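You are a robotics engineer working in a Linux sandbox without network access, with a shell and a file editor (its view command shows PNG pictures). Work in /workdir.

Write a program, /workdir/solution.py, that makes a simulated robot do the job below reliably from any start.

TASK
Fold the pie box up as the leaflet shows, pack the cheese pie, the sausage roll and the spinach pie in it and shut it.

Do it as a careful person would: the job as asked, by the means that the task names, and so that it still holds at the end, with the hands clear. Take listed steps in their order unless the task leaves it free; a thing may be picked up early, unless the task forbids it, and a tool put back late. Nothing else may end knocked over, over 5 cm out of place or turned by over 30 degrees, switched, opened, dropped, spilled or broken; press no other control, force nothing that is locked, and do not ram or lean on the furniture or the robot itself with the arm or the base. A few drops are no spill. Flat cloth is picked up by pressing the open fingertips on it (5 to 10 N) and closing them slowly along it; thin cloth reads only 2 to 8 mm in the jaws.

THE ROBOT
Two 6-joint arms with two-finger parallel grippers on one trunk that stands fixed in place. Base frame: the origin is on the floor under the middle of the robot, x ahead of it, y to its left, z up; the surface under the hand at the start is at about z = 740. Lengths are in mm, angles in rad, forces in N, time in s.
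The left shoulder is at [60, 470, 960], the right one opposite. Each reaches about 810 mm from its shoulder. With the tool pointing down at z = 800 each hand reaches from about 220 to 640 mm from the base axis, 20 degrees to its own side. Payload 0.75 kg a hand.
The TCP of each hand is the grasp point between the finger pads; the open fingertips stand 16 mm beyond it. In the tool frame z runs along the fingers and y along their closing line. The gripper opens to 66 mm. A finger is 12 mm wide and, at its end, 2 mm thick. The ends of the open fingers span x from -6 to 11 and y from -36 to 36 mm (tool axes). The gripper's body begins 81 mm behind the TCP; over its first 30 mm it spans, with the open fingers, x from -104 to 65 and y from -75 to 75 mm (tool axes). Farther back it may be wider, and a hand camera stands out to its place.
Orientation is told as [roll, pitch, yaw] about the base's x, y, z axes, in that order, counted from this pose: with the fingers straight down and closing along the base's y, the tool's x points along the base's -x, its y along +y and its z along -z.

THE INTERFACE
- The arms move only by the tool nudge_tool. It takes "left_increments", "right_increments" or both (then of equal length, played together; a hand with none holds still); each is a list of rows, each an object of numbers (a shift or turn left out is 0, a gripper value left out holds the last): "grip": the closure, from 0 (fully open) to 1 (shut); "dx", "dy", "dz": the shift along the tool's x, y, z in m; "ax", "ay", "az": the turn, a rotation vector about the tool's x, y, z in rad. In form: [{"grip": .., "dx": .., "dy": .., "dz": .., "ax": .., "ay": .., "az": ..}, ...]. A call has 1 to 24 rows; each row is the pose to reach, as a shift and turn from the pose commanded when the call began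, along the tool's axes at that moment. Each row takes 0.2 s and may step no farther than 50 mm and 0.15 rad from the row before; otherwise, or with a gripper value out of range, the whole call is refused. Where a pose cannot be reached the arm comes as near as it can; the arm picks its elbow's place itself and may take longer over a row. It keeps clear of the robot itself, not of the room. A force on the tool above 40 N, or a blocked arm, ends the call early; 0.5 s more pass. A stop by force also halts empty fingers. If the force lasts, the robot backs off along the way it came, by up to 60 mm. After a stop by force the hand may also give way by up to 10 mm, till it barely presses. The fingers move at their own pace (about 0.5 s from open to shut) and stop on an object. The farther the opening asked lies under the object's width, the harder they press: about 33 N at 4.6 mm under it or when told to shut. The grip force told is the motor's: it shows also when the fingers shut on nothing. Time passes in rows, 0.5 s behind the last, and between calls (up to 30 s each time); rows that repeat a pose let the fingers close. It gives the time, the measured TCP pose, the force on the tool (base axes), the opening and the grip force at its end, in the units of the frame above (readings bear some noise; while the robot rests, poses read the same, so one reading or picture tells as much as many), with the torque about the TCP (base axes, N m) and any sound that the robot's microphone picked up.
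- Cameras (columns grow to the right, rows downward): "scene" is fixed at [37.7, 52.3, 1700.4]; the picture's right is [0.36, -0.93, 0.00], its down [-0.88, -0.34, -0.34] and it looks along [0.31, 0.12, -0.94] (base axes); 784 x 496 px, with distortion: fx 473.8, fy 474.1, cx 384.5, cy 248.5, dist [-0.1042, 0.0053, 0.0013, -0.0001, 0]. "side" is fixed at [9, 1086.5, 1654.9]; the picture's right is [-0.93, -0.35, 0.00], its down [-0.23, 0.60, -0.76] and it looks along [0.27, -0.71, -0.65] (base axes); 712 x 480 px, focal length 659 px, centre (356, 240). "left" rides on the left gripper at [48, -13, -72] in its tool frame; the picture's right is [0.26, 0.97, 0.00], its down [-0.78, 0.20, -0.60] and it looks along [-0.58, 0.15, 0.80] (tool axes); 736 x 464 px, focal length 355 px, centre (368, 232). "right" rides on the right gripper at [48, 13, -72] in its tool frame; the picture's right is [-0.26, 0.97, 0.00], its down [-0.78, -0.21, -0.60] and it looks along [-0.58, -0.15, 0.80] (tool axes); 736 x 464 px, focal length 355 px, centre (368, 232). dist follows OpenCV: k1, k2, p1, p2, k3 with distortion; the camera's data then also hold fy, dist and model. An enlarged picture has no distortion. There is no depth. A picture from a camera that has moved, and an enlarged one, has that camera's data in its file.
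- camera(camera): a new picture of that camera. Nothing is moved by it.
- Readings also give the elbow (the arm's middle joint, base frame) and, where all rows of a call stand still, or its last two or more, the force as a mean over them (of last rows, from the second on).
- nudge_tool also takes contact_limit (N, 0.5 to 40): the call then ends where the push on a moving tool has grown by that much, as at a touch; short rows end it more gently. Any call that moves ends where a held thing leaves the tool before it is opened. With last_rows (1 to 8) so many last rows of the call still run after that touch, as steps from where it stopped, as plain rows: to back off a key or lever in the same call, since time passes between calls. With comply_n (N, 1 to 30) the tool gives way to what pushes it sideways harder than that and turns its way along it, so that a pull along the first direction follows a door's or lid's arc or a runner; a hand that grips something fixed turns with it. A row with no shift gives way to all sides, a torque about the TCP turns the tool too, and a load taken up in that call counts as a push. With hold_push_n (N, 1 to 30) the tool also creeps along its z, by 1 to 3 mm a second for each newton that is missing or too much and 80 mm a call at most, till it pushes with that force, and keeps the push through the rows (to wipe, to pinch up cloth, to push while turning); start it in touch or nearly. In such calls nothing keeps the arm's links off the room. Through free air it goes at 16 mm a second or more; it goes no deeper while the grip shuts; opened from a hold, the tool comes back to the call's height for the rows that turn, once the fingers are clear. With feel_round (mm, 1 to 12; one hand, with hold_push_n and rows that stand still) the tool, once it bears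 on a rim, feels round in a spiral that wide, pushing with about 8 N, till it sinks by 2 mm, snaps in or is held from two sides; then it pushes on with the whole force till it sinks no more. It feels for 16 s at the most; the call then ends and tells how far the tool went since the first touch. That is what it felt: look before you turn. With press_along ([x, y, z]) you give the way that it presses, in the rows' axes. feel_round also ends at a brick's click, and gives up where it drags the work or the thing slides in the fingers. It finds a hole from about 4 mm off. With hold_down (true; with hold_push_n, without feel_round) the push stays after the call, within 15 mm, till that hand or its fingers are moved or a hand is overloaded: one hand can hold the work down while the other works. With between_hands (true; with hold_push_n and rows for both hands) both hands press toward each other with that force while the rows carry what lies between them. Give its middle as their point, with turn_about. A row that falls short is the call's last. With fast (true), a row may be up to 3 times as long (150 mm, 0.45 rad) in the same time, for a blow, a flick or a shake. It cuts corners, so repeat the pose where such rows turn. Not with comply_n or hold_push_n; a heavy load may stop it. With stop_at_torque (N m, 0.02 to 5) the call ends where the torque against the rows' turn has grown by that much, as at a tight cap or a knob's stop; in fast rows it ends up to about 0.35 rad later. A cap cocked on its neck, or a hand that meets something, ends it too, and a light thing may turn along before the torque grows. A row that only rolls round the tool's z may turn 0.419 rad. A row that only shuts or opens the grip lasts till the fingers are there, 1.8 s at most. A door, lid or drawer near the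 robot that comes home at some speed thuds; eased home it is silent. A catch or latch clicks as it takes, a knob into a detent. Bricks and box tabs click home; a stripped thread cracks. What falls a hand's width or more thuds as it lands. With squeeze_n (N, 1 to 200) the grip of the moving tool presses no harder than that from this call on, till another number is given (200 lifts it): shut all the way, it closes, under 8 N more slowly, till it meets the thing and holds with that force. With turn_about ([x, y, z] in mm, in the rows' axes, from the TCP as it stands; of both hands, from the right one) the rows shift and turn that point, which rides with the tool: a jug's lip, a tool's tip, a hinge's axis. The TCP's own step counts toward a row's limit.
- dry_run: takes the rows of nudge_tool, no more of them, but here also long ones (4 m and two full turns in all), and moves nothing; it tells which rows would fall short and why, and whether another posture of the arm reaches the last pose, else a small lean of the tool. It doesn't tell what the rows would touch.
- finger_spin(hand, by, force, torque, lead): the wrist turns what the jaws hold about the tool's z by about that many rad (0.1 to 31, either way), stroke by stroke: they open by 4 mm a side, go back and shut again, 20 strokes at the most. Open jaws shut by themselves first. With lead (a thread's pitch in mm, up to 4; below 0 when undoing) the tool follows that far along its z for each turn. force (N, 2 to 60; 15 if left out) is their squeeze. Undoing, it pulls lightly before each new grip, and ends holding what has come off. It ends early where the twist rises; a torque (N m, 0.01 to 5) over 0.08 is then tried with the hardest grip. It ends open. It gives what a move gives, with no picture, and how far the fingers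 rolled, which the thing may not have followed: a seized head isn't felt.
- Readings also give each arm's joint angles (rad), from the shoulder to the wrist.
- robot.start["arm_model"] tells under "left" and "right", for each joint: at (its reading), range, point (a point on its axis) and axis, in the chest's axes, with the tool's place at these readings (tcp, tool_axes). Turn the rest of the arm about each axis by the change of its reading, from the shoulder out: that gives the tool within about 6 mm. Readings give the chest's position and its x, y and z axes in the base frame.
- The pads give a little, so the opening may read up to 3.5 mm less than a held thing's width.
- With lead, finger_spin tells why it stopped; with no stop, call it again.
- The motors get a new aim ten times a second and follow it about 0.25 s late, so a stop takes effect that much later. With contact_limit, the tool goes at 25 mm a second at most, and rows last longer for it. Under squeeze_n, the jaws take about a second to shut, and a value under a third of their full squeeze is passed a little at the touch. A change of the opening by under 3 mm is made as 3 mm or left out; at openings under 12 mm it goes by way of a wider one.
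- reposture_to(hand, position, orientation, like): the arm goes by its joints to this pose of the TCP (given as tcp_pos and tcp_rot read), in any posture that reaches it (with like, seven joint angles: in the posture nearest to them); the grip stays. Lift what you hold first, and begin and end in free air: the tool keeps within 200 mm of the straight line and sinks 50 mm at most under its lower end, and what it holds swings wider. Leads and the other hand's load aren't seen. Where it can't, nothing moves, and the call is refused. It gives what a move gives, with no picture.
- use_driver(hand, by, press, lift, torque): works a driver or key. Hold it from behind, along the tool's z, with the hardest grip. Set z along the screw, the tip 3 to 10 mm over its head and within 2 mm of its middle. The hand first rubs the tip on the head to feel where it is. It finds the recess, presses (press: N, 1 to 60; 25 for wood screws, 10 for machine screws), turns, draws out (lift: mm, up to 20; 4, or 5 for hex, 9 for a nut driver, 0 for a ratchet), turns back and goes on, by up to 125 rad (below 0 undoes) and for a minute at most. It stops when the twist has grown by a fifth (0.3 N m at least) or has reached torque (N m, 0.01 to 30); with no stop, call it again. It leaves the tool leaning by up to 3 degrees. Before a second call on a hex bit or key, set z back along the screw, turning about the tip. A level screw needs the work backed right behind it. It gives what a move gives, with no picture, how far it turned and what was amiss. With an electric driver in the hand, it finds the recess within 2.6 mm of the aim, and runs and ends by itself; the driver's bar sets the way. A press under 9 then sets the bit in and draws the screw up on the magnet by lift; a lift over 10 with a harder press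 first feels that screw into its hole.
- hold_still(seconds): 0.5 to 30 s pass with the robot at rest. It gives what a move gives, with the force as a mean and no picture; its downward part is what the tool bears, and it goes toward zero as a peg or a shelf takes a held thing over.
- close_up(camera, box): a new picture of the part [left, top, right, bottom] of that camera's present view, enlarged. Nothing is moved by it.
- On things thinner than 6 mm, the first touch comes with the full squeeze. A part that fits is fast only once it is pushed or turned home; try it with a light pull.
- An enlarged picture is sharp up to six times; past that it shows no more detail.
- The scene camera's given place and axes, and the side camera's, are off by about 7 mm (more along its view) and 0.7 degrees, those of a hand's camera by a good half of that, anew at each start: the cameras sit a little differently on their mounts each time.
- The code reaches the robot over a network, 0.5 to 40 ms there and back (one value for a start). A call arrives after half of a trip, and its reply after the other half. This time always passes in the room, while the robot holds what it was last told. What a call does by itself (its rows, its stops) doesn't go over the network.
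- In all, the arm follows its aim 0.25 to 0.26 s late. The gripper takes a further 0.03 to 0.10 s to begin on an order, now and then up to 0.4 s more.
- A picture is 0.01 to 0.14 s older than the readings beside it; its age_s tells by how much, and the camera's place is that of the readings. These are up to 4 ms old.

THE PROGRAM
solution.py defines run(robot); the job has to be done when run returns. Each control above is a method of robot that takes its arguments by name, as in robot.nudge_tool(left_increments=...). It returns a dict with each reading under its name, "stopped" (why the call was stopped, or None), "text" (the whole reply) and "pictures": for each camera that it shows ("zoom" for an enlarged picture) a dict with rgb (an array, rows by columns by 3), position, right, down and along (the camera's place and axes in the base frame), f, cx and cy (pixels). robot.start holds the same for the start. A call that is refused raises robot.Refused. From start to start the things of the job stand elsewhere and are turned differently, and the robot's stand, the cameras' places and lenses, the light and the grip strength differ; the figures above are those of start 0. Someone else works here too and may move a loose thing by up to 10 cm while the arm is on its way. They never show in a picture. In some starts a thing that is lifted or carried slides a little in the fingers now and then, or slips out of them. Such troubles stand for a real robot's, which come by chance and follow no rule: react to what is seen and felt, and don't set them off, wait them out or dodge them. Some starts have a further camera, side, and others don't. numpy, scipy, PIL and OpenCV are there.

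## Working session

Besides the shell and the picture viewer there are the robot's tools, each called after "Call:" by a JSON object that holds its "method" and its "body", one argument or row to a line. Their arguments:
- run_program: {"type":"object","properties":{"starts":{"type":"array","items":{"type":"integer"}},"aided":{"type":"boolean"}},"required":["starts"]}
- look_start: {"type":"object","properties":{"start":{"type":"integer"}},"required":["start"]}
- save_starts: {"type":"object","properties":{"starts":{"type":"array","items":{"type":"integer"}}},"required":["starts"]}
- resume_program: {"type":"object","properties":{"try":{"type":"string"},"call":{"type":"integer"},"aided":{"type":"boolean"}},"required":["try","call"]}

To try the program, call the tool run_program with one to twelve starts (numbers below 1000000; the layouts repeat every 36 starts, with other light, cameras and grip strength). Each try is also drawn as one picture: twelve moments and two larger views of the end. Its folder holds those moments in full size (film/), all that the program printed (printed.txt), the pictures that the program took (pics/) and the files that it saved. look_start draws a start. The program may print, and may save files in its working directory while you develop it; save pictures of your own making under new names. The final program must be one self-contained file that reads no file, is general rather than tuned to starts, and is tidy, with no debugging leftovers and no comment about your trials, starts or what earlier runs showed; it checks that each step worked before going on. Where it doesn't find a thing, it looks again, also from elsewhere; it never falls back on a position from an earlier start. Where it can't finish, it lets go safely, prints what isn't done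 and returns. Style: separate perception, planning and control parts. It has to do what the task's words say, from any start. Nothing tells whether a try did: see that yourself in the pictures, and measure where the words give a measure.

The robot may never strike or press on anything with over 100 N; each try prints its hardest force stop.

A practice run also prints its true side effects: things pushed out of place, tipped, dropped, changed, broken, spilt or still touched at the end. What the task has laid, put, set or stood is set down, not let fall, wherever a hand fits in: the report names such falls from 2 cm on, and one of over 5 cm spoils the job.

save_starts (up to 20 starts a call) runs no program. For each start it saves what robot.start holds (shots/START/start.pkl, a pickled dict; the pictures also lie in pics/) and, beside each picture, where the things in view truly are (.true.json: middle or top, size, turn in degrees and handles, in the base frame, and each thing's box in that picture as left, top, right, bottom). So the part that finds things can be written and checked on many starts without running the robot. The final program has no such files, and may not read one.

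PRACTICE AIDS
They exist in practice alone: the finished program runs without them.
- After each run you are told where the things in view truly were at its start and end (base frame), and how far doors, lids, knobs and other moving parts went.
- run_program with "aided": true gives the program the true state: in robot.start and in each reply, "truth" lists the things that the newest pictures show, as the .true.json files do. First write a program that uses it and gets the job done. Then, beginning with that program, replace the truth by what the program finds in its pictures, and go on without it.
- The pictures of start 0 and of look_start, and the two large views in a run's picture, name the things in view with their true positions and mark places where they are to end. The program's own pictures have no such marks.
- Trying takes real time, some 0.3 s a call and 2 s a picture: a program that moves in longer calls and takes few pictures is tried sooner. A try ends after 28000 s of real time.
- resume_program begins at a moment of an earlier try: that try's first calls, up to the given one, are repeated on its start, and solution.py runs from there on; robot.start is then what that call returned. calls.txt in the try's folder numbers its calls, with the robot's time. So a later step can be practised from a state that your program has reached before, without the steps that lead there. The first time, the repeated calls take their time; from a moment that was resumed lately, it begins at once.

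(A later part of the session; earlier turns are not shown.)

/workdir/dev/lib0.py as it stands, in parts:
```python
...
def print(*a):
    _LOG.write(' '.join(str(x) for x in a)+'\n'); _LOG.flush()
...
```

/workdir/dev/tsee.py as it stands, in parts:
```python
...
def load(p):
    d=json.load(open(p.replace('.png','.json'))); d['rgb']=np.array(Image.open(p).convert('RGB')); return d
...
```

```bash
cd /workdir; cat src/g_find.py; cat dev/tsee.py dev/fake.py dev/off.py dev/vis.py
```

```text
TRAY_SIZE = vec(140, 280)
LEAFLET_WIDTH = 420
LEAFLET_LEAN = rad(24)
SEARCHED = vec(170, -600), vec(720, 400)


def find_leaflet(view):
    """The middle of the leaflet's foot: the nearest long straight line across the back of the table."""
    low, high, grid = vec(530, -400), vec(820, 650), 2.0
    light = view.from_above(view.light, low, high, TABLE, grid)
    open_table = cv2.erode(np.uint8(view.from_above(view.vote, low, high, TABLE, grid) < -0.7), np.ones((5, 5)))
    along, across = (np.abs(cv2.Sobel(light, -1, *order)) / 8 for order in ((0, 1), (1, 0)))
    line = cv2.dilate(np.clip((along - 2 * across) / 0.025, 0, 1).astype(np.float32), np.ones((3, 1))) * open_table
    supports = {}
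    for slope in np.tan(rad(np.arange(-12, 12.1, 0.5))):
        shear = vec(1, 0, 0, slope, 1, -slope * line.shape[1] / 2).reshape(2, 3)
        sheared = cv2.warpAffine(line, shear, line.shape[::-1], flags=cv2.INTER_LINEAR | cv2.WARP_INVERSE_MAP)
        supports[slope] = cv2.blur(sheared, (int(LEAFLET_WIDTH / grid), 1), borderType=cv2.BORDER_CONSTANT)
    slope = max(supports, key=lambda slope: np.sum(supports[slope].max(1) ** 4))
    strong = np.nonzero(supports[slope].max(1) > 0.5)[0]
    if not len(strong):
        return None
    row, column = strong[0] + 1, supports[slope][strong[0]:strong[0] + 8].sum(0).argmax()
    return on_table(*(low + grid * vec(row + slope * (column - line.shape[1] / 2), column)), -np.arctan(slope))


def rounded(length, width, radius):
    """The outline of a rectangle with round corners."""
    angles = rad(np.arange(7.5, 360, 15))
    directions = np.c_[np.cos(angles), np.sin(angles)]
    return np.sign(directions) * (vec(length, width) / 2 - radius) + radius * directions


def best_match(layer, low, grid, inner, outer, weights, yaws):
    """The score and the pose at which a pattern, with a weight within inner and one out to outer, suits a layer best."""
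    half, best = int(np.linalg.norm(outer, axis=1).max() / grid) + 1, (-np.inf, None)
    padded = cv2.copyMakeBorder(layer.astype(np.float32), *[half] * 4, cv2.BORDER_CONSTANT)
    for yaw in rad(yaws):
        pattern = np.zeros((2 * half + 1, 2 * half + 1), np.float32)
        for outline, weight in zip((outer, inner), weights[::-1]):
            corners = (outline @ turn((0, 0, yaw))[:2, :2].T)[:, ::-1] / grid + half
            cv2.fillConvexPoly(pattern, np.int32(corners * 16), weight, shift=4)
        scores = cv2.matchTemplate(padded, pattern / np.abs(pattern).sum(), cv2.TM_CCORR)
        if scores.max() > best[0]:
            best = scores.max(), on_table(*(low + grid * np.array(np.unravel_index(scores.argmax(), scores.shape))), yaw)
    return best


def find_tray(view):
    """The tray's pose, by its dark rim."""
    grid = 3.0
    light = view.from_above(view.light, *SEARCHED, TABLE + 7, grid)
    rim = np.clip(cv2.morphologyEx(light, cv2.MORPH_BLACKHAT, np.ones((7, 7))) / 0.2, 0, 1)
    score, pose = best_match(rim, SEARCHED[0], grid, rounded(*(TRAY_SIZE - 18), 2), rounded(*(TRAY_SIZE - 2), 6), (0, 1),
                             np.arange(0, 180, 2))
    return pose if score > 0.45 else None


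class Pastry:
    """A kind of pastry: its length, width and height, and the radius of its corners."""

    def __init__(self, length, width, height, radius):
        self.length, self.width, self.height, self.radius = length, width, height, radius
        self.round = length == width
        rings = [(self.outline(-inset), z) for inset, z in ((2, 4), (0, 8), (0, height - 3), (5, height + 3))]
        self.points = np.vstack([np.c_[ring, np.full(len(ring), z)] for ring, z in rings])
        self.solid = block(-length / 2, length / 2, -width / 2, width / 2, 0, height + 4, 15)

    def outline(self, margin=0):
        return rounded(self.length + 2 * margin, self.width + 2 * margin, self.radius + margin)


PASTRIES = {"cheese pie": Pastry(64, 54, 21, 9), "spinach pie": Pastry(54, 54, 20, 27), "sausage roll": Pastry(87, 33, 22, 14)}


def crust(view, box):
    """From 1 where the view shows pastry to -1 where it doesn't; 0 where an arm or the box is in the way."""
    warmth = cv2.morphologyEx(cv2.GaussianBlur(view.card, (0, 0), 0.6 / view.scale), cv2.MORPH_CLOSE, view.disc(6))
    eye, screens = view.pose.p, []
    for name, frame in box.frames().items():
        outside = frame.inverse()(eye)[2] < 0
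        if name in ("lid", "tuck") or "wing" in name or outside and name.split()[-1] in ("front", "back", "outer"):
            screens.append(frame(PANELS[name].corners))
    level = 1.0 + 0.6 * cv2.dilate(view.mask(outlines(box)), view.disc(6))
    return np.clip((warmth - level) / 0.25, -1, 1) * (1 - view.hidden) * (1 - view.mask(screens))


def find_pastries(view, box, leaflet, names):
    """The poses of those named pastries that the view shows."""
    low, grid = SEARCHED[0], 2.5
    layer = view.from_above(crust(view, box), *SEARCHED, TABLE + 14, grid)
    x, y = low[:, None, None] + grid * np.indices(layer.shape)
    layer[leaflet.inverse()(np.dstack([x, y, np.full(x.shape, TABLE)]))[..., 0] > 0] = -1
    if layer.max() < 0.5:
        return {}
    rows, columns = np.nonzero(layer > 0.5)
    first = np.maximum([rows.min() - 12, columns.min() - 12], 0)
    layer, low = layer[first[0]:rows.max() + 12, first[1]:columns.max() + 12].copy(), low + grid * first
    found = {}
    while len(found) < len(names):
        matches = {name: best_match(layer, low, grid, kind.outline(), kind.outline(9), (1, -1),
                                    [0] if kind.round else np.arange(0, 180, 6))
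                   for name, kind in PASTRIES.items() if name in names and name not in found}
        name = max(matches, key=lambda name: matches[name][0])
        score, pose = matches[name]
        if score < 0.45:
            break
        found[name] = pose
        corners = (pose(np.c_[PASTRIES[name].outline(2), np.zeros(24)])[:, :2] - low)[:, ::-1] / grid
        cv2.fillConvexPoly(layer, np.int32(corners * 16), -1, shift=4)
    return found


def fit_pastry(view, box, name, pose):
    """The pastry's pose near the given one, and the share of its shape there that the view shows as pastry."""
    kind, votes = PASTRIES[name], view.shrunk(crust(view, box))

    def moved(x):
        return pose @ Pose((x[0], x[1], 0), turn((0, 0, x[2])))

    def score(x):
        return view.cover([moved(x)(kind.points)], votes) - 0.1 * (x[0] ** 2 + x[1] ** 2) - 100 * x[2] ** 2

    x = np.zeros(3)
    for step in (8, 4, 2, 1, 0.5):
        x = climb(score, x, {0: step, 1: step} if kind.round else {0: step, 1: step, 2: step / 30})
    return moved(x), score(x) / max(view.cover([moved(x)(kind.points)], np.ones_like(votes)), 1000)


class Sighting:
    """Where one view puts the blank, and how sure that is, allowing for the play of what carries the camera."""

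    def __init__(self, fit, play):
        self.camera, self.pose = fit.views[0].pose, fit.box.pose
        carried = np.eye(6)
        carried[:3, 3:] = -cross_matrix(self.pose.p - self.camera.p)
        carried *= play * vec(1, 1, 1, 0.005, 0.005, 0.005)
        self.whiten = np.linalg.inv(np.linalg.cholesky(fit.covariance[:6, :6] + carried @ carried.T))

    def error(self, camera, blank):
        """How ill it agrees with the camera and the blank being at these poses."""
        expected = self.camera @ camera.inverse() @ blank
        return self.whiten @ np.r_[expected.p - self.pose.p, turn_vector(expected.R @ self.pose.R.T)]


def calibrate(arms, overview, sightings):
    """Finds the joints' offsets and where the arms and the cameras truly sit, from views of the blank.

    sightings lists for each hand its posture, its camera's place on the tool and the Sighting. The arms are put right;
    the poses of the scene camera and of the blank are returned.
    """
    arm_doubt = np.r_[rad([0.4, 0.4, 0.4, 2, 2, 2]), 3, 3, 3, [0.007] * 3, 2, 2, 2, [0.007] * 3]
    doubt = np.r_[30, 30, 0.1, 7, 7, 10, [0.012] * 3, arm_doubt, arm_doubt]
    start = on_table(*overview.pose.p[:2], Box(overview.pose).yaw)

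    def apply(x):
        x = x * doubt
        for arm, own in zip(arms.values(), x[9:].reshape(2, -1)):
            shoulder = Pose(arm.shoulder)
            arm.offsets, arm.mount = own[:6], small_pose(own[6:12])
            arm.stand = shoulder @ small_pose(own[12:]) @ shoulder.inverse()
        return overview.camera @ small_pose(x[3:9]), start @ small_pose(vec(x[0], x[1], 0, 0, 0, x[2]))

    def errors(x):
        camera, blank = apply(x)
        return np.concatenate([x, overview.error(camera, blank)] + [
            sighting.error(arm.pose(q) @ lens @ arm.mount, blank)
            for hand, arm in arms.items() for q, lens, sighting in sightings[hand]])

    return apply(least_squares(errors, np.zeros(len(doubt)), loss="soft_l1", f_scale=2.5, ftol=1e-4).x)
import pickle,sys,time,json,glob
exec(''.join(open('/workdir/src/'+f).read() for f in('a_geo.py','b_box.py','c_arm.py','d_space.py','f_see.py','g_find.py')))
from PIL import Image
np.set_printoptions(precision=1,suppress=True,linewidth=200)
def load(p):
    d=json.load(open(p.replace('.png','.json'))); d['rgb']=np.array(Image.open(p).convert('RGB')); return d
def flat(d):
    if 'dist' not in d: return d
    K=np.array([[d['f'],0,d['cx']-.5],[0,d['fy'],d['cy']-.5],[0,0,1]]); K2=K.copy(); K2[1,1]=d['f']; return {**d,'rgb':cv2.undistort(d['rgb'],K,np.array(d['dist'],float),None,K2)}
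def campose(d): return Pose(d['position'],nearest_rotation(np.array([d['right'],d['down'],d['along']]).T))
def draw(d,view,box,z=1):
    im=cv2.resize(d['rgb'],None,fx=z,fy=z,interpolation=cv2.INTER_CUBIC); im=(255*(im/255.)**0.7).astype(np.uint8); h=cv2.resize(view.hidden,im.shape[1::-1])>0; im[h]=im[h]*0.7+np.array([0,0,50])
    e=Edges(box,view)
    for p,o in zip((view.project(e.points)+.5)*z-.5,e.outer): cv2.circle(im,(int(p[0]*16),int(p[1]*16)),18,(0,255,0) if o else (0,255,255),-1,cv2.LINE_AA,4)
    return im
def sheet(T,cols,w,out='/workdir/pics/m.png'):
    h=int(w*0.64); W=np.zeros((h*((len(T)+cols-1)//cols),w*cols,3),np.uint8)
    for i,a in enumerate(T):
        s=min(w/a.shape[1],h/a.shape[0]); a=cv2.resize(a,(int(a.shape[1]*s),int(a.shape[0]*s)),interpolation=cv2.INTER_AREA); y,x=i//cols*h,i%cols*w; W[y:y+a.shape[0],x:x+a.shape[1]]=a
    Image.fromarray(W).save(out)
# kinematic stand-in for the robot: python3 dev/fake.py [x y yaw key=angle ...]
import sys
exec(open('dev/off.py').read())
class Fake:
    class Refused(Exception): pass
    def __init__(s,st,box):
        s.st=st; s.A={h:Arm(h,st) for h in HANDS}; s.q={h:s.A[h].home.copy() for h in HANDS}; s.w={h:66 for h in HANDS}; s.t=0; s.F={h:np.zeros(3) for h in HANDS}; s.box=box
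        [setattr(a,'comfort',lambda q,a=a:a.limits.T) for a in s.A.values()]; s.cmd={h:s.A[h].nominal(s.q[h]-s.A[h].lag(s.q[h],0)) for h in HANDS}; s.start={**st,**s.rep()}; s.start['pictures']=st['pictures']
    def rep(s,text=''):
        r={'time_s':s.t,'stopped':None,'text':text,'pictures':{k:s.st['pictures']['scene'] for k in('scene','side','zoom','left','right')}}
        for h in HANDS: r.update({h+'_joint angles':np.insert(s.q[h],2,0).tolist(),h+'_tcp_pos':s.A[h].nominal(s.q[h]).p,h+'_width':s.w[h],h+'_contact_force':s.F[h],h+'_finger_force':0})
        r['truth']=[{'name':'pie box','centre':s.box.pose.p,'yaw':deg(s.box.yaw),'tilt':0}]+[{'name':'pie box '+k,'now':s.box.angles[v]} for k,v in TN.items()]
        r['truth']+=[{'name':n,'centre':c,'yaw':54,'tilt':0} for n,c in(('cheese pie',(526,-306,754)),('sausage roll',(455,-255,755)),('spinach pie',(383,-203,754)))]
        return r
    def to(s,h,P):
        q=s.A[h].solve(P,s.q[h],slack=.02)
        if q is None: return h+' hand out of reach'
        q=q+s.A[h].lag(q,0); s.cmd[h]=P
        A=s.A[h]; tip=min((vec(2,y*s.w[h]/2,16) for y in(-1,1)),key=lambda t:A.nominal(q)(t)[2]); p=A.nominal(q)(tip); s.F[h]=np.zeros(3)
        if p[2]<TABLE+1:
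            an=A.nominal(s.q[h])(tip); an[2]=TABLE+1; C=np.stack([A.nominal(A.loaded(q,e,tip))(tip)-p for e in np.eye(3)],1)
            for _ in range(60):
                F=np.linalg.solve(C,an-p)
                if norm(F[:2])<=1.3*F[2]: break
                an[:2]-=0.7*unit(F[:2])
            q=A.loaded(q,F,tip); s.F[h]=F
        s.q[h]=q; return ''
    def nudge_tool(s,hold_push_n=None,**k):
        t=''
        for h in HANDS:
            c=s.cmd[h]
            for r in k.get(h+'_increments',[]):
                t+=s.to(h,c@Pose([1000*r[x] for x in('dx','dy','dz')],turn([r[x] for x in('ax','ay','az')]))); s.w[h]=66*(1-r['grip']) if 'grip' in r else s.w[h]
            if hold_push_n and h+'_increments' in k:
                P=s.A[h].nominal(s.q[h]); z=min(P((2,y*s.w[h]/2,16))[2] for y in(-1,1))
                if z<TABLE+22: s.to(h,s.cmd[h]+vec(0,0,TABLE+2-z))
        s.t+=0.5+0.2*len(k.get('left_increments') or k['right_increments']); return s.rep(t)
    def reposture_to(s,hand,position,orientation,like=None): s.t+=.7; s.q[hand]=np.array(like)[JOINTS]; return s.rep(s.to(hand,Pose(position,Rotation.from_euler('xyz',orientation).as_matrix()@FINGERS_DOWN)))
    def hold_still(s,seconds): s.t+=seconds; return s.rep()
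    def camera(s,**k): return s.rep()
    close_up=camera
a=sys.argv[1:] or ['371','172','-96']
F=Fake(ST,Box(on_table(float(a[0]),float(a[1]),rad(float(a[2]))),{x.split('=')[0].replace('_',' '):float(x.split('=')[1]) for x in a[3:]}))
load_cal=lambda m,c:None
def expect(m,pose=None,**ang): F.box=Box(pose or F.box.pose,{**F.box.angles,**{k.replace('_',' '):v for k,v in ang.items()}}); m.reply['truth']=F.rep()['truth']
_out=[]
log=lambda *a:_out.append(' '.join(str(x) for x in a))
run(F); print('\n'.join(l[:200] for l in _out[-int(os.environ.get('N',3)):]))
import os,pickle; os.chdir('/tmp'); exec(open('/workdir/solution.py').read()); os.chdir('/workdir')
ST=pickle.load(open('shots/1/start.pkl','rb')); A={h:Arm(h,ST) for h in HANDS}
import numpy as np, json, cv2
from PIL import Image
def load(p):
    d=json.load(open(p.replace('.png','.json'))); d['rgb']=np.array(Image.open(p).convert('RGB')); return d
def proj(d,P):
    P=np.asarray(P,float); R=np.array([d['right'],d['down'],d['along']]); q=(P-np.array(d['position']))@R.T
    x=q[...,0]/q[...,2]; y=q[...,1]/q[...,2]
    if d.get('dist') is not None:
        k1,k2,p1,p2,k3=d['dist']; r=x*x+y*y; g=1+k1*r+k2*r*r+k3*r**3
        x,y=x*g+2*p1*x*y+p2*(r+2*x*x),y*g+p1*(r+2*y*y)+2*p2*x*y
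    return np.stack([d['f']*x+d['cx'],d.get('fy',d['f'])*y+d['cy']],-1)
def rect(d,o,eu,ev,ur,vr,s):
    u=np.arange(ur[0],ur[1],1/s); v=np.arange(vr[1],vr[0],-1/s)
    P=np.array(o)+u[None,:,None]*np.array(eu)+v[:,None,None]*np.array(ev)
    px=proj(d,P).astype(np.float32)-0.5
    return cv2.remap(d['rgb'],px[...,0],px[...,1],cv2.INTER_LINEAR)
def ray(d,p):
    x=(p[0]-d['cx'])/d['f']; y=(p[1]-d['cy'])/d.get('fy',d['f'])
    if d.get('dist') is not None:
        x,y=cv2.undistortPoints(np.array([[[x,y]]],float),np.eye(3),np.array(d['dist'],float))[0,0]
    return np.array(d['right'])*x+np.array(d['down'])*y+np.array(d['along'])
def onz(d,p,z):
    r=ray(d,p); o=np.array(d['position']); return o+r*(z-o[2])/r[2]
def tri(*obs):
    A=np.zeros((3,3)); b=np.zeros(3)
    for d,p in obs:
        r=ray(d,p); r/=np.linalg.norm(r); M=np.eye(3)-np.outer(r,r); A+=M; b+=M@np.array(d['position'])
    return np.linalg.solve(A,b)
```

View /workdir/pics/leaflet.png

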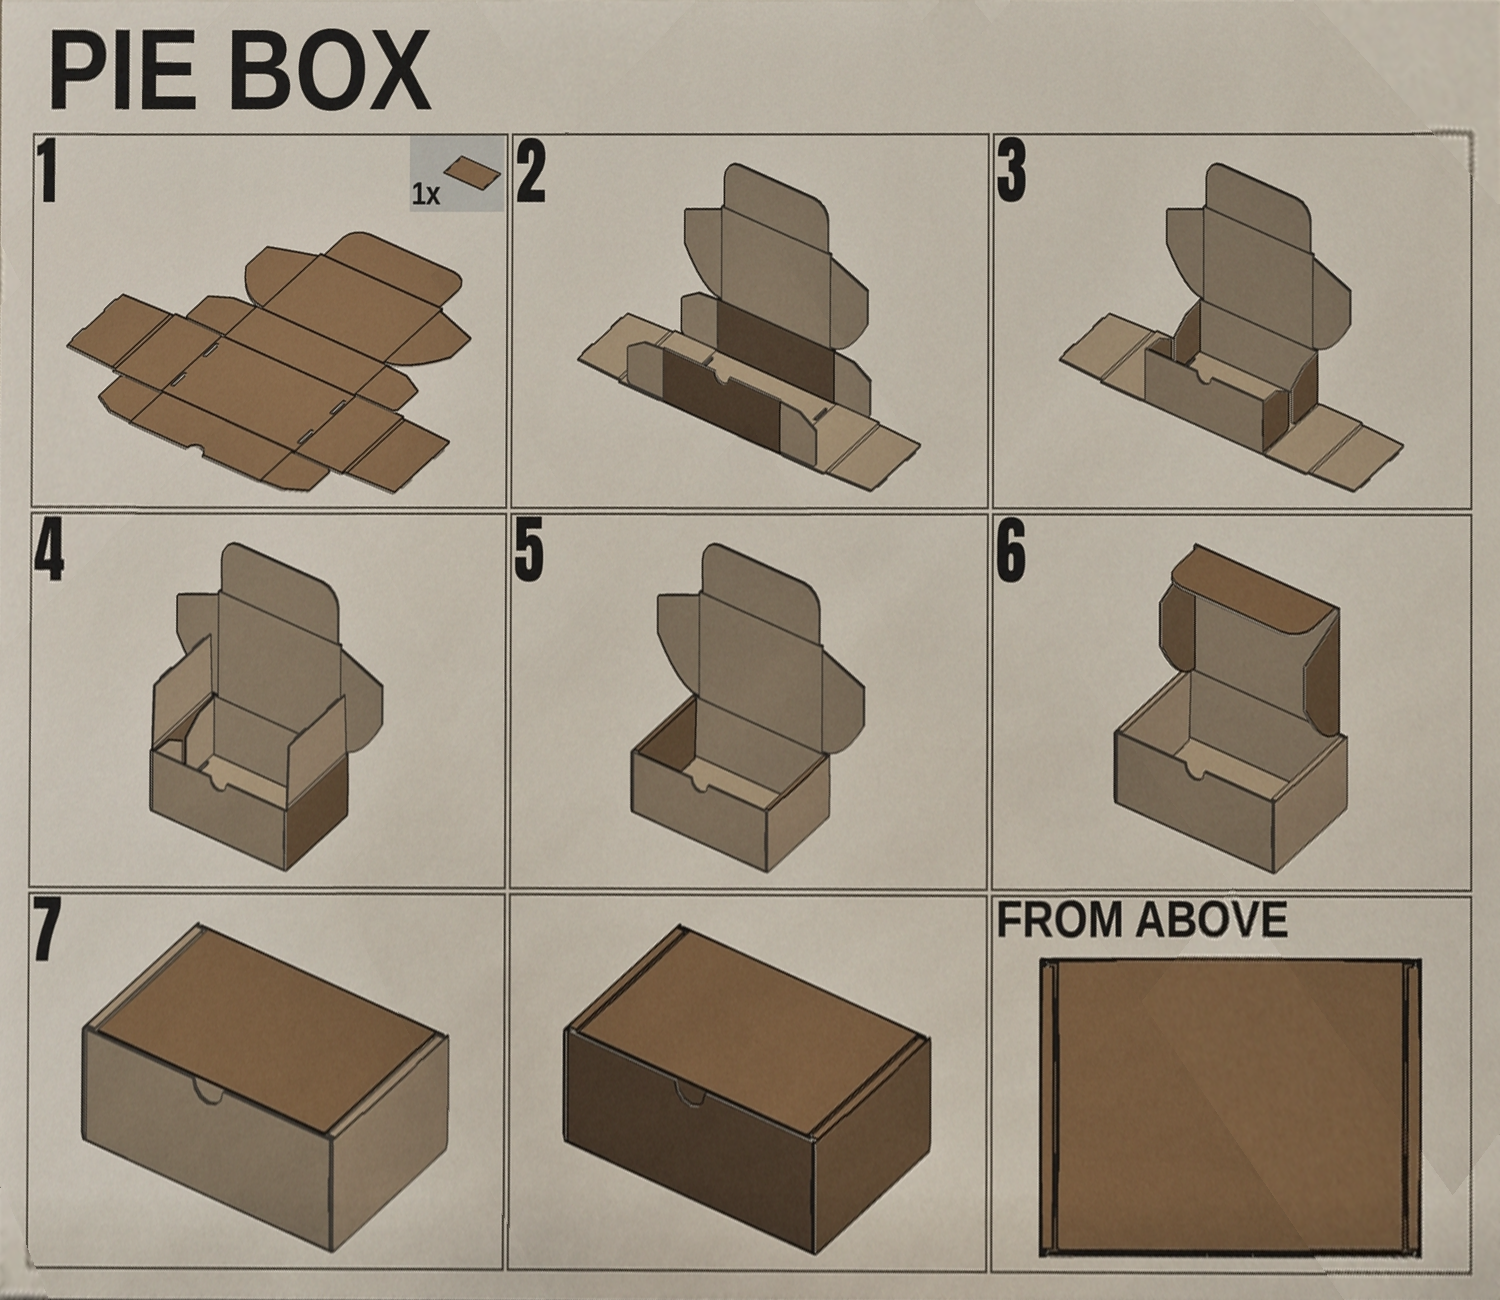

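```bash
cd /workdir; ls runs | tail -5; ls runs/060*; ls runs/060*/film; ls runs/060*/pics | head; tail -3 runs/060*/calls.txt | cut -c1-200; cat runs/060*/printed.txt; cat dev/trays.json | cut -c1-700; echo; cat dev/leaflets.json | cut -c1-700; python3 - <<'E'
import json,glob
for s in range(20):
    t=json.load(open(glob.glob('/workdir/shots/%d/pics/*scene.true.json'%s)[0]))
    t=t if isinstance(t,list) else t.get('things',t)
    o={x['name']:x for x in t}
    print(s,*['%s(%d,%d,%d)'%(k[:3],*o[k]['centre'][:2],o[k]['yaw']) for k in('pie box','cheese pie','sausage roll','spinach pie') if k in o])
E
```

```text
056_start1
057_start1
058_start1
059_start1
060_start1
calls.txt
film
film.png
log.txt
pics
printed.txt
solution.py
00_515s.png
01_545s.png
02_575s.png
03_607s.png
04_610s.png
05_645s.png
06_645s.png
07_679s.png
08_712s.png
09_770s.png
10_773s.png
11_774s.png
372_scene.json
372_scene.png
389_side.json
389_side.png
390_zoom.json
390_zoom.png
419_zoom.json
419_zoom.png
426_scene.json
426_scene.png
392 772.5 s camera
393 774.0 s hold_still
394 774.1 s close_up
[[388.0, -57.0, -78.0], [455.0, -255.0, 54.0], [382.0, -193.0, -175.0], [381.0, -159.0, -163.0], [408.0, -161.0, -85.0], [363.0, -197.0, -124.0], [455.0, -234.0, 106.0], [408.0, -107.0, 88.0], [514.0, -311.0, 78.0], [452.0, -59.0, -29.0], [388.0, -267.0, -109.0], [450.0, -110.0, -70.0], [422.0, -263.0, -169.0], [354.0, -155.0, 161.0], [459.0, -136.0, -114.0], [409.0, -246.0, 73.0], [363.0, -268.0, -101.0], [355.0, -257.0, -105.0], [447.0, -64.0, -70.0], [443.0, -72.0, -75.0]]

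[[616.0, 244.0, 0.0], [665.125994627475, 168.0, -1.5000000000000002], [622.0610880745353, 118.0, 0.5], [668.6642923561907, 214.0, -3.0000000000000004], [652.087275324641, 130.0, -1.0], [618.0, 150.0, 0.0], [655.1968223016898, 102.0, -2.0], [609.457156179683, 224.0, -2.0], [652.0, 74.0, 0.0], [675.3256120392867, 252.0, -1.5000000000000002], [649.4968064892536, 32.0, -4.0], [664.0, 254.0, 0.0], [657.9563656610462, 120.0, -0.5], [661.7978716876064, 228.0, -1.0], [605.583868573161, 378.0, 1.0], [664.087275324641, 120.0, 1.0], [606.6645179999715, 74.0, -1.5000000000000002], [618.5675922578107, 112.0, 2.5], [712.0, 236.0, 0.0], [617.9016100441054, 294.0, -2.0]]
0 pie(322,276,-76) che(302,-76,-78) sau(388,-57,-78) spi(474,-39,-78)
1 pie(371,172,-96) che(526,-306,54) sau(455,-255,54) spi(383,-203,54)
2 pie(310,160,-111) che(374,-105,-175) sau(382,-193,-175) spi(390,-280,-175)
3 pie(343,175,-70) che(356,-75,-163) sau(381,-159,-163) spi(406,-243,-163)
4 pie(361,217,-76) che(321,-169,-85) sau(408,-161,-85) spi(496,-154,-85)
5 pie(319,163,-57) che(290,-148,-124) sau(363,-197,-124) spi(436,-247,-124)
6 pie(361,111,-65) che(539,-210,106) sau(455,-234,106) spi(370,-259,106)
7 pie(301,275,-129) che(496,-110,88) sau(408,-107,88) spi(320,-104,88)
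8 pie(362,20,-126) che(600,-329,78) sau(514,-311,78) spi(428,-293,78)
9 pie(384,315,-69) che(409,-136,-29) sau(452,-59,-29) spi(495,18,-29)
10 pie(351,91,-82) che(305,-238,-109) sau(388,-267,-109) spi(471,-296,-109)
11 pie(345,310,-81) che(367,-141,-70) sau(450,-110,-70) spi(533,-79,-70)
12 pie(372,92,-66) che(406,-177,-169) sau(422,-263,-169) spi(439,-349,-169)
13 pie(361,277,-72) che(384,-72,161) sau(354,-155,161) spi(325,-238,161)
14 pie(307,180,-98) che(378,-101,-114) sau(459,-136,-114) spi(540,-172,-114)
15 pie(361,146,-85) che(493,-272,73) sau(409,-246,73) spi(324,-221,73)
16 pie(308,130,-88) che(277,-251,-101) sau(363,-268,-101) spi(449,-284,-101)
17 pie(318,54,-116) che(270,-235,-105) sau(355,-258,-105) spi(440,-280,-105)
18 pie(402,286,-104) che(364,-95,-70) sau(447,-64,-70) spi(529,-34,-70)
19 pie(295,202,-95) che(359,-95,-75) sau(443,-72,-75) spi(528,-49,-75)
```

```bash
cd /workdir; grep -h "turn2" dev/e*.py | cut -c1-260; df -h . | tail -1; du -sh runs; cut -c1-170 runs/048*/log.txt | head -48; grep -h "left the tool" runs/0[45]*/log.txt | cut -c1-200 | head -5
```

```text
/dev/vda        252G  2.1G   80G   3% /
494M	runs
hold0.80 t85 r tip[115 86 5] lag[-8 20 34] F[2 1 21] box(371,173,0,-95) 
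down t90.8 ang 0.0  r8.6 side3.6 n0.8  F r-1 side6 n8 w65.9 g0 tilt7 [371. 173.] 
slid t92.5 ang 0.0  r8.7 side3.7 n0.4  F r14 side-7 n16 w65.9 g0 tilt7 [371. 173.] 
edge t93.8 ang 0.0  r-1.7 side1.2 n0.7  F r9 side0 n9 w65.9 g0 tilt8 [371. 173.] 
up t97.2 ang 57.2  r-1.4 side0.4 n2.3  F r10 side-3 n-3 w65.9 g0 tilt-13 [371. 173.] 
off t98.5 ang 24.9  r10.8 side0.4 n45.5  F r-5 side5 n-1 w65.9 g0 tilt-13 [371. 173.] 
flip [ 0.1 -0.3  2.  -1.2 -0.3  0.6] 111.0
pre t116 l tip[-165 106 29] lag[0 0 -0] F[0 -4 2] box(371,173,0,-95) LBE=24 
[ 0.1  1.   1.1 -2.5 -1.6  2.8]
under t118 l tip[-122 89 7] lag[-0 1 -0] F[-0 8 -3] box(371,173,0,-95) LBE=24 left_back_ear/+finger:1 
shut t120 l tip[-110 87 25] lag[1 -0 0] F[0 5 -1] box(370,173,0,-95) LBE=42 left_back_ear/+finger:0 
roll45 t123 l tip[-114 71 32] lag[0 0 -0] F[1 4 -2] box(370,175,0,-95) BW=43 LBE=25 left_back_ear/+finger:0 
roll90 t125 l tip[-118 58 33] lag[0 0 1] F[1 -4 3] box(368,176,1,-97) TILT1 BW=88 left_back_ear/-finger:0 
roll135 t128 l tip[-116 47 30] lag[0 0 -1] F[-1 3 -1] box(371,174,0,-95) BW=134 LBE=-21 left_back_ear/-finger:0 
roll160 t129 l tip[-115 44 33] lag[-0 3 4] F[1 5 3] box(366,173,2,-96) TILT2 BW=146 LBE=-28 RBE=-7 left_back_ear/-finger:-1 
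dwell t140 l tip[-115 43 34] lag[1 1 5] F[0 2 2] box(359,175,7,-99) TILT4 BW=148 LBE=-32 RBE=-21 left_back_ear/-finger:0 
back t142 l tip[-121 53 33] lag[1 2 2] F[0 -0 4] box(361,178,25,-102) TILT10 BW=98 LBE=5 LT=6 RBE=-8 left_back_ear/-finger:0 left_inner/camera:0 
loose t144 l tip[-119 53 32] lag[1 2 1] F[1 -1 2] box(361,180,0,-102) BW=87 RBE=-8 left_back_ear/+finger:2 
drag t147 l tip[-119 63 30] lag[1 0 -1] F[2 -5 2] box(424,192,2,-103) TILT1 BW=88 LBE=-4 RBE=-8 left_back_ear/-finger:0 
free t150 l tip[-162 65 48] lag[-2 -2 -4] F[-0 -0 -2] box(424,192,0,-103) BW=85 LBE=-4 
flip [ 0.1 -0.3  2.  -1.2  0.3  0.6] 155.0
hold0.80 t166 r tip[117 -91 5] lag[-15 9 31] F[5 1 20] box(426,194,0,-103) LBE=-4 RBE=-8 
down t169.1 ang 1.1  r10.0 side0.2 n-0.7  F r1 side1 n9 w65.5 g0 tilt7 [426. 194.] 
slid t170.8 ang 1.1  r9.9 side0.5 n-0.9  F r16 side-7 n18 w65.9 g1 tilt7 [426. 194.] 
edge t172.1 ang 1.1  r9.7 side0.5 n-0.9  F r11 side-3 n13 w65.9 g1 tilt7 [426. 194.] 
up t175.5 ang 53.4  r-0.8 side-2.4 n-0.8  F r6 side-3 n-1 w65.9 g0 tilt-14 [426. 194.] 
off t176.8 ang 23.2  r12.3 side-3.5 n42.2  F r-2 side4 n-1 w65.9 g0 tilt-14 [426. 194.] 
flip [ 0.1 -0.3  2.  -1.2 -0.3  0.6] 188.0
pre t192 l tip[-165 -105 30] lag[-0 1 -0] F[-0 1 2] box(426,194,0,-103) BW=85 LBE=-4 LFE=23 
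[-0.2  0.4  2.5 -1.6 -0.9 -1.6]
under t194 l tip[-121 -91 6] lag[1 -3 -1] F[-0 -2 2] box(426,194,0,-103) BW=85 LBE=-4 LFE=23 left_front_ear/-finger:0 
shut t195 l tip[-110 -90 25] lag[3 -2 1] F[1 -2 2] box(429,193,1,-102) TILT1 BW=82 LBE=-4 LFE=41 left_front_ear/-finger:0 
roll45 t198 l tip[-113 -74 34] lag[2 0 2] F[1 -3 4] box(431,194,0,-103) BW=81 FW=43 LBE=-4 LFE=24 left_front_ear/-finger:0 
roll90 t200 l tip[-117 -59 36] lag[2 2 4] F[1 -2 6] box(431,194,0,-102) BW=81 FW=88 LBE=-4 left_front_ear/-finger:0 
roll135 t202 l tip[-115 -42 34] lag[-1 2 3] F[0 -0 -0] box(426,197,0,-102) BW=81 FW=134 LBE=-4 LFE=-21 left_front_ear/+finger:0 
roll152 t203 l tip[-114 -39 34] lag[2 1 4] F[2 -3 5] box(430,194,1,-101) TILT1 BW=80 FW=145 LBE=-4 LFE=-28 RFE=-6 left_front_ear/+finger:0 left_wing/housing:0 
dwell t214 l tip[-114 -38 32] lag[2 0 2] F[0 -2 3] box(436,195,1,-97) TILT1 BW=80 FW=146 LBE=-4 LFE=-27 RFE=-19 left_front_ear/+finger:0 left_wing/housing:-6 
back t217 l tip[-120 -51 36] lag[2 -1 5] F[2 -6 11] box(432,194,15,-98) TILT6 BW=80 FW=98 LBE=-4 LT=5 RFE=-7 left_front_ear/-finger:0 left_inner/camera:4 
loose t219 l tip[-119 -53 37] lag[2 -1 5] F[0 -0 0] box(431,195,0,-99) BW=79 FW=87 LBE=-4 RFE=-7 left_front_ear/-finger:3 
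drag t222 l tip[-119 -57 30] lag[1 -1 -1] F[-1 3 0] box(349,200,1,-104) TILT1 BW=78 FW=89 LBE=-4 RFE=-7 left_front_ear/-finger:0 
free t224 l tip[-159 -57 51] lag[1 -2 -1] F[1 -2 -2] box(349,200,0,-104) BW=78 FW=87 LBE=-4 RFE=-7 
flip [ 0.1 -0.3  2.  -1.2  0.3  0.6] 229.4
 t234 l tip[-235 -76 278] lag[-1 3 5] F[-0 1 1] box(349,200,0,-104) BW=78 FW=87 LBE=-4 
off t360 r tip[87 -20 103] lag[0 0 0] F[2 -1 0] box(368,148,5,-81) TILT3 BW=73 FW=89 RBE=85 RFE=87 RI=68 RO=57 RT=21 stopped in row 3 (right hand): the held thing left the tool; the comma
off t365 r tip[86 -21 102] lag[0 0 0] F[2 -1 -1] box(369,147,5,-81) TILT3 BW=75 FW=89 RBE=85 RFE=87 RI=68 RO=54 RT=26 stopped in row 3 (right hand): the held thing left the tool; the comma
```

```bash
cd /workdir; cut -c1-200 runs/060*/log.txt | awk 'NR%2==1' | head -40; ls runs/016*/pics | head -30; cat runs/060*/pics/390_zoom.json | tr -d '\n ' ; echo; python3 -c "
import pickle;s=pickle.load(open('shots/1/start.pkl','rb'));print(s.keys());print(s['pictures']['left'].keys());print(s['arm_model']['left']['range'])"
```

```text
holdlid t622 r tip[65 58 101] lag[-1 -1 -2] F[2 -2 2] box(385,150,0,-85) BW=89 lid/-finger:0 right_wing/-knuckle:0 
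wg[127,72,119,0,62,180,56] t631 l tip[-126 74 120] lag[1 -0 1] F[0 2 2] box(385,150,0,-85) BW=89 left_wing/-finger:1 
wg[117,33,119,0,62,180,56] t632 l tip[-120 47 119] lag[-4 4 -1] F[-1 4 -3] box(382,148,0,-83) BW=89 LW=24 left_wing/-finger:0 
wg[93,16,119,0,62,180,58] t633 l tip[-98 28 119] lag[-3 2 -0] F[-1 5 -2] box(382,147,0,-82) BW=89 LW=69 left_wing/-finger:0 
wg[68,17,119,0,62,180,56] t635 l tip[-72 24 118] lag[-3 1 -2] F[-2 -4 2] box(383,148,0,-83) BW=89 LW=109 left_wing/-finger:0 
wg[51,28,119,0,62,180,40] t636 l tip[-53 33 118] lag[-2 1 -2] F[-2 -3 2] box(384,149,0,-84) BW=89 LW=139 left_wing/-finger:0 
wg[46,38,119,0,62,180,23] t637 l tip[-48 40 117] lag[-2 -0 -2] F[-3 -3 1] box(385,150,0,-85) BW=89 LW=150 lid/+knuckle:1 left_wing/-finger:0 
    near lid:4 left wing:5 mg 0.63
    near lid:11 left wing:6 mg 0.61
[143,14,135,0,62,180,58] t650 l tip[-142 14 135] lag[1 -1 -0] F[-0 4 -2] box(386,150,0,-85) BW=89 LW=90 
tk[30,38,219,0,15,0,56] t661 l tip[-30 50 219] lag[-3 5 -0] F[3 7 -0] box(382,150,0,-82) BW=89 LW=90 TK=10 tuck/+finger:0 
tk[30,13,174,0,15,0,58] t663 l tip[-29 24 178] lag[1 5 3] F[-1 2 4] box(383,149,0,-82) BW=90 LW=90 TK=94 tuck/+finger:0 
[30,13,174,0,15,0,58] t665 l tip[-30 19 174] lag[-0 1 -0] F[-1 -1 -2] box(383,150,0,-84) BW=90 LW=90 TK=100 tuck/+finger:0 
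[30,10,199,0,15,0,60] t667 l tip[-31 15 200] lag[-1 1 0] F[-0 0 -2] box(383,150,0,-84) BW=90 LW=90 TK=68 tuck/+finger:0 
[ 1.2  0.1  2.1 -1.3  1.1  0.6]
letgo t681 r tip[139 62 137] lag[-1 3 1] F[-4 6 -2] box(383,150,0,-84) BW=90 LW=90 TK=62 
wg[127,72,119,0,62,180,56] t686 r tip[128 73 119] lag[-0 -1 0] F[4 -7 1] box(383,150,0,-84) BW=90 LW=90 TK=62 right_wing/+finger:2 
wg[117,33,119,0,62,180,56] t688 r tip[122 41 120] lag[5 5 1] F[-3 9 -3] box(382,150,0,-84) BW=90 LW=90 RW=30 TK=63 right_wing/+finger:0 
wg[93,16,119,0,62,180,58] t690 r tip[98 24 121] lag[5 4 2] F[-2 7 -3] box(381,150,0,-84) BW=90 LW=90 RW=73 TK=63 right_wing/+finger:0 
wg[68,17,119,0,62,180,56] t691 r tip[70 21 121] lag[1 0 1] F[6 -7 2] box(382,150,0,-84) BW=90 LW=90 RW=113 TK=63 right_wing/+finger:0 
wg[51,28,119,0,62,180,40] t692 r tip[53 32 120] lag[1 1 1] F[5 -6 1] box(382,150,0,-83) BW=90 LW=90 RW=141 TK=63 right_wing/+finger:0 
wg[46,38,119,0,62,180,23] t693 r tip[47 40 120] lag[-0 -0 1] F[3 -4 1] box(383,150,0,-83) BW=89 LW=90 RW=155 TK=62 lid/-knuckle:0 right_wing/+finger:0 
    near lid:4 right wing:6 mg 0.18
    near lid:11 right wing:8 mg 0.25
[143,14,135,0,62,180,58] t706 r tip[142 14 136] lag[-1 1 0] F[-5 6 -2] box(384,150,0,-83) BW=89 LW=90 RW=92 TK=62 
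SHUT
lid1 w60/60 t720 l tip[-11 43 178] lag[-1 3 2] F[4 6 1] box(384,150,0,-83) BW=90 LID=7 LW=90 RW=92 TK=79 tuck/-finger:0 
lid3 w56/57 t723 l tip[-10 -10 132] lag[0 1 4] F[5 3 0] box(384,150,0,-83) BW=91 LID=32 LW=90 RW=92 TK=95 lid/+finger:2 tuck/-finger:0 
lid5 w41/39 t726 l tip[-8 -18 121] lag[1 -0 3] F[3 3 1] box(382,150,0,-83) BW=91 LID=43 LW=90 RW=92 TK=108 lid/+finger:0 tuck/-finger:0 
lid7 w37/36 t729 l tip[-9 -29 100] lag[1 -0 3] F[4 2 0] box(385,150,0,-82) BW=91 LID=58 LW=89 RW=92 TK=114 lid/+finger:0 tuck/-finger:0 
lid9 w52/52 t732 l tip[-10 -43 87] lag[1 1 1] F[-4 -2 1] box(388,150,0,-83) BW=91 LID=68 LW=89 RW=92 TK=103 lid/+finger:0 
lid11 w62/61 t735 l tip[-10 -52 76] lag[1 0 -0] F[-4 -2 1] box(386,150,0,-83) BW=91 LID=82 LW=89 RW=92 TK=96 lid/+finger:0 
dwell t747 l tip[-9 -52 67] lag[1 0 1] F[-3 -2 3] box(386,150,0,-83) BW=90 LID=91 LW=89 RW=92 TK=88 lid/+finger:0 
later t770 l tip[-8 -51 131] lag[2 1 4] F[1 1 -1] box(386,150,0,-83) LID=91 LW=89 RW=92 TK=88 
000_left.json
000_left.png
000_right.json
000_right.png
000_scene.json
000_scene.png
000_side.json
000_side.png
002_scene.json
002_scene.png
005_left.json
005_left.png
009_left.json
009_left.png
015_left.json
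015_left.png
019_left.json
019_left.png
023_right.json
023_right.png
027_right.json
027_right.png
033_right.json
033_right.png
037_right.json
037_right.png
039_right.json
039_right.png
045_zoom.json
045_zoom.png
{"position":[204.3,-492.7,1577.2],"right":[0.9354,-0.3536,0.0],"down":[-0.2852,-0.7544,-0.5912],"along":[0.2091,0.553,-0.8065],"f":1786.4,"cx":379.7,"cy":490.9,"age_s":0.084}
dict_keys(['stopped', 'text', 'time_s', 'left_tcp_pos', 'left_tcp_rot', 'left_contact_force', 'left_wrist_torque', 'left_width', 'left_finger_force', 'left_joint angles', 'left_elbow', 'right_tcp_pos', 'right_tcp_rot', 'right_contact_force', 'right_wrist_torque', 'right_width', 'right_finger_force', 'right_joint angles', 'right_elbow', 'chest position', 'chest axes', 'pictures', 'arm_model'])
dict_keys(['position', 'right', 'down', 'along', 'f', 'cx', 'cy', 'age_s', 'rgb'])
[[-3.05433, 3.05433], [-1.81514, 1.22173], [0.0, 0.0], [0.03491, 3.10669], [-3.05433, 3.05433], [-1.8326, 2.19911], [-3.05433, 3.05433]]
```

```bash
cd /workdir; grep -h "turn2" runs/*/solution.py | grep -v "^def" | sort | uniq -c | cut -c1-300; grep -l "^drag.* r tip" runs/*/log.txt | head; grep -h -B3 -A8 "^drag.* r tip" runs/0[23]*/log.txt | cut -c1-150 | head -40; ls runs/016*/pics/*.json | while read f; do echo $f $(python3 -c "
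import json,sys;d=json.load(open('$f'));print(d['f'],d['cx'],d['cy'],'dist' in d)"); done | sed -n '1,3p;6p'; ls runs/*/pics/*_left.png | wc -l
```

```text
      1     turn2(m,{'left':(-115,90),'right':(25,-70)},[on_table(360,185,rad(-80)),on_table(360,180,rad(-40)),on_table(370,175,rad(3))])
      1     turn2(m,{'left':(-115,90),'right':(55,-70)},[on_table(360,185,rad(-80)),on_table(355,190,rad(-40)),on_table(365,190,rad(0))])
      1     turn2(m,{'left':(-115,90),'right':(60,-95)},[on_table(335,190,rad(-80)),on_table(350,200,rad(-40)),on_table(365,190,rad(0))])
      1     turn2(m,{'left':(20,190),'right':(55,-70)},[on_table(360,185,rad(-80)),on_table(355,190,rad(-40)),on_table(370,190,rad(3))])
runs/019_start1/log.txt
runs/020_start1/log.txt
runs/022_start1/log.txt
runs/024_start1/log.txt
down t88 l tip[-112.5   88.7    3.1] lag[ 3.3 -0.2 -0.1] F[-1.  -5.2  8.8] w0 box[372, 171, 741] y-96 t0 
down t88 r tip[  61.4 -100.     7.1] lag[ 2.2 -3.8 -0. ] F[ 7.3 -1.3  7.4] w0 box[372, 171, 741] y-96 t0 
drag t90 l tip[-116.6   83.5    2.8] lag[3.8 9.7 0.1] F[2.1 5.1 3.9] w0 box[326, 201, 741] y-92 t0 
drag t90 r tip[ 88.7 -59.    7.2] lag[-0.3 11.9  0.1] F[-7.   6.   4.5] w0 box[326, 201, 741] y-92 t0 
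drag t93 l tip[-116.7   80.7    2.8] lag[ 1.8 15.1  0.1] F[-0.2  6.2  7.2] w0 box[259, 222, 741] y-88 t0 
drag t93 r tip[130.2  62.8   5. ] lag[-5.5 -8.4  0.1] F[ 3.6 -4.7  5.6] w0 box[259, 222, 741] y-88 t0 
drag t96 l tip[-112.4   69.2    2.3] lag[8.3 5.7 0. ] F[0.4 3.2 5.5] w0 box[277, 146, 741] y-51 t0 
drag t96 r tip[129.4  82.7   5.7] lag[-3.2 -0.3  0.1] F[ 0.3 -9.4  7.6] w0 box[277, 146, 741] y-51 t0 
off t97 l tip[-117.6   63.7   52.2] lag[6.  1.2 0. ] F[ 2.1  1.5 -2.6] w0 box[277, 144, 741] y-52 t0 
off t97 r tip[134.6  79.8  35.8] lag[  4.7  -6.3 -19.6] F[-0.6  3.9 -1.6] w0 box[277, 144, 741] y-52 t0 
h-above t101 l tip[69.4 73.7 26.2] lag[ 8.5 31.7 14.3] F[-13.5   7.4  16.1] w0 box[277, 144, 741] y-52 t0 
hold t103 l tip[68.7 73.7 25.7] lag[ 7.8 31.7  0.2] F[-8.   8.6 10. ] w0 box[277, 144, 741] y-52 t0 
s-above t106 r tip[198.4  53.8   8.2] lag[0. 0. 0.] F[ 14.  -21.7 -10.8] w66 box[277, 144, 741] y-52 t0  right hand out of reach, approached as far as
s-down t106 r tip[198.3  54.    7.6] lag[0. 0. 0.] F[ 13.2 -20.1 -10.6] w66 box[277, 144, 741] y-52 t0  right hand out of reach, approached as far as 
slid t110 r tip[198.5  54.3   7.9] lag[0. 0. 0.] F[ 13.1 -17.6 -11.5] w66 box[277, 144, 741] y-52 t0  right hand out of reach, approached as far as th
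at[55, 15, 30] t111 r tip[198.5  54.3   7.9] lag[0. 0. 0.] F[ 14.  -16.2 -11.6] w66 box[277, 144, 741] y-52 t0  right hand out of reach, approached as
--
down t87 l tip[-106 91 2] lag[10 5 0] F[-4 -7 9] box(373,172,-97) 
down t87 r tip[54 -73 5] lag[-3 -2 0] F[2 -1 7] box(373,172,-97) 
drag t88 l tip[-116 68 3] lag[27 19 0] F[2 7 2] box(370,175,-94) 
drag t88 r tip[54 -73 5] lag[-7 -8 0] F[-3 -1 6] box(370,175,-94) 
drag t91 l tip[-116 27 3] lag[51 37 0] F[-2 11 14] box(373,172,-77) LFE=1 LT=1 
drag t91 r tip[51 -50 5] lag[-13 -13 0] F[4 -10 9] box(373,172,-77) LFE=1 LT=1 
drag t94 l tip[-119 -0 2] lag[47 -13 0] F[3 4 6] box(368,161,-41) LFE=0 LT=0 
drag t94 r tip[58 2 5] lag[-8 -1 0] F[0 -11 7] box(368,161,-41) LFE=0 LT=0 
off t95 l tip[-129 -7 48] lag[39 -20 -4] F[0 0 -2] box(368,160,-41) LFE=0 LT=0 
off t95 r tip[71 -0 38] lag[6 -4 -17] F[-0 4 -2] box(368,160,-41) LFE=0 LT=0 
h-above t99 l tip[63 46 21] lag[3 4 9] F[-7 3 10] box(368,160,-41) hand rail/rail:-5 
hold t101 l tip[64 46 17] lag[3 4 0] F[-7 2 9] box(368,160,-41) hand rail/rail:-4 
s-above t108 r tip[140 -149 4] lag[168 -25 -8] F[-1 10 5] box(366,157,-41) 
s-down t110 r tip[143 -163 5] lag[162 -46 -4] F[-1 11 8] box(366,157,-41) deck/housing:-2 
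slid t113 r tip[142 -164 5] lag[162 -68 -3] F[7 -7 10] box(366,157,-41) deck/housing:-1 
at[55, 15, 30] t115 r tip[118 -174 7] lag[138 -78 -16] F[-1 4 -4] box(366,157,-41) deck/housing:-11 
--
down t89 l tip[-113 92 4] lag[1 3 0] F[-1 -5 9] box(372,173,-96) 
down t89 r tip[24 -75 6] lag[-2 -4 0] F[9 -4 8] box(372,173,-96) 
drag t90 l tip[-123 79 3] lag[5 6 0] F[4 7 5] box(363,182,-87) 
drag t90 r tip[25 -74 5] lag[-5 -4 0] F[-7 1 4] box(363,182,-87) 
drag t93 l tip[-135 59 3] lag[4 13 0] F[3 9 7] box(372,182,-55) 
drag t93 r tip[27 -72 5] lag[-10 -0 0] F[-2 -0 7] box(372,182,-55) 
runs/016_start1/pics/000_left.json 354.6 368.0 232.0 False
runs/016_start1/pics/000_right.json 354.6 368.0 232.0 False
runs/016_start1/pics/000_scene.json 560.7 384.5 248.5 True
runs/016_start1/pics/005_left.json 354.6 368.0 232.0 False
48
```

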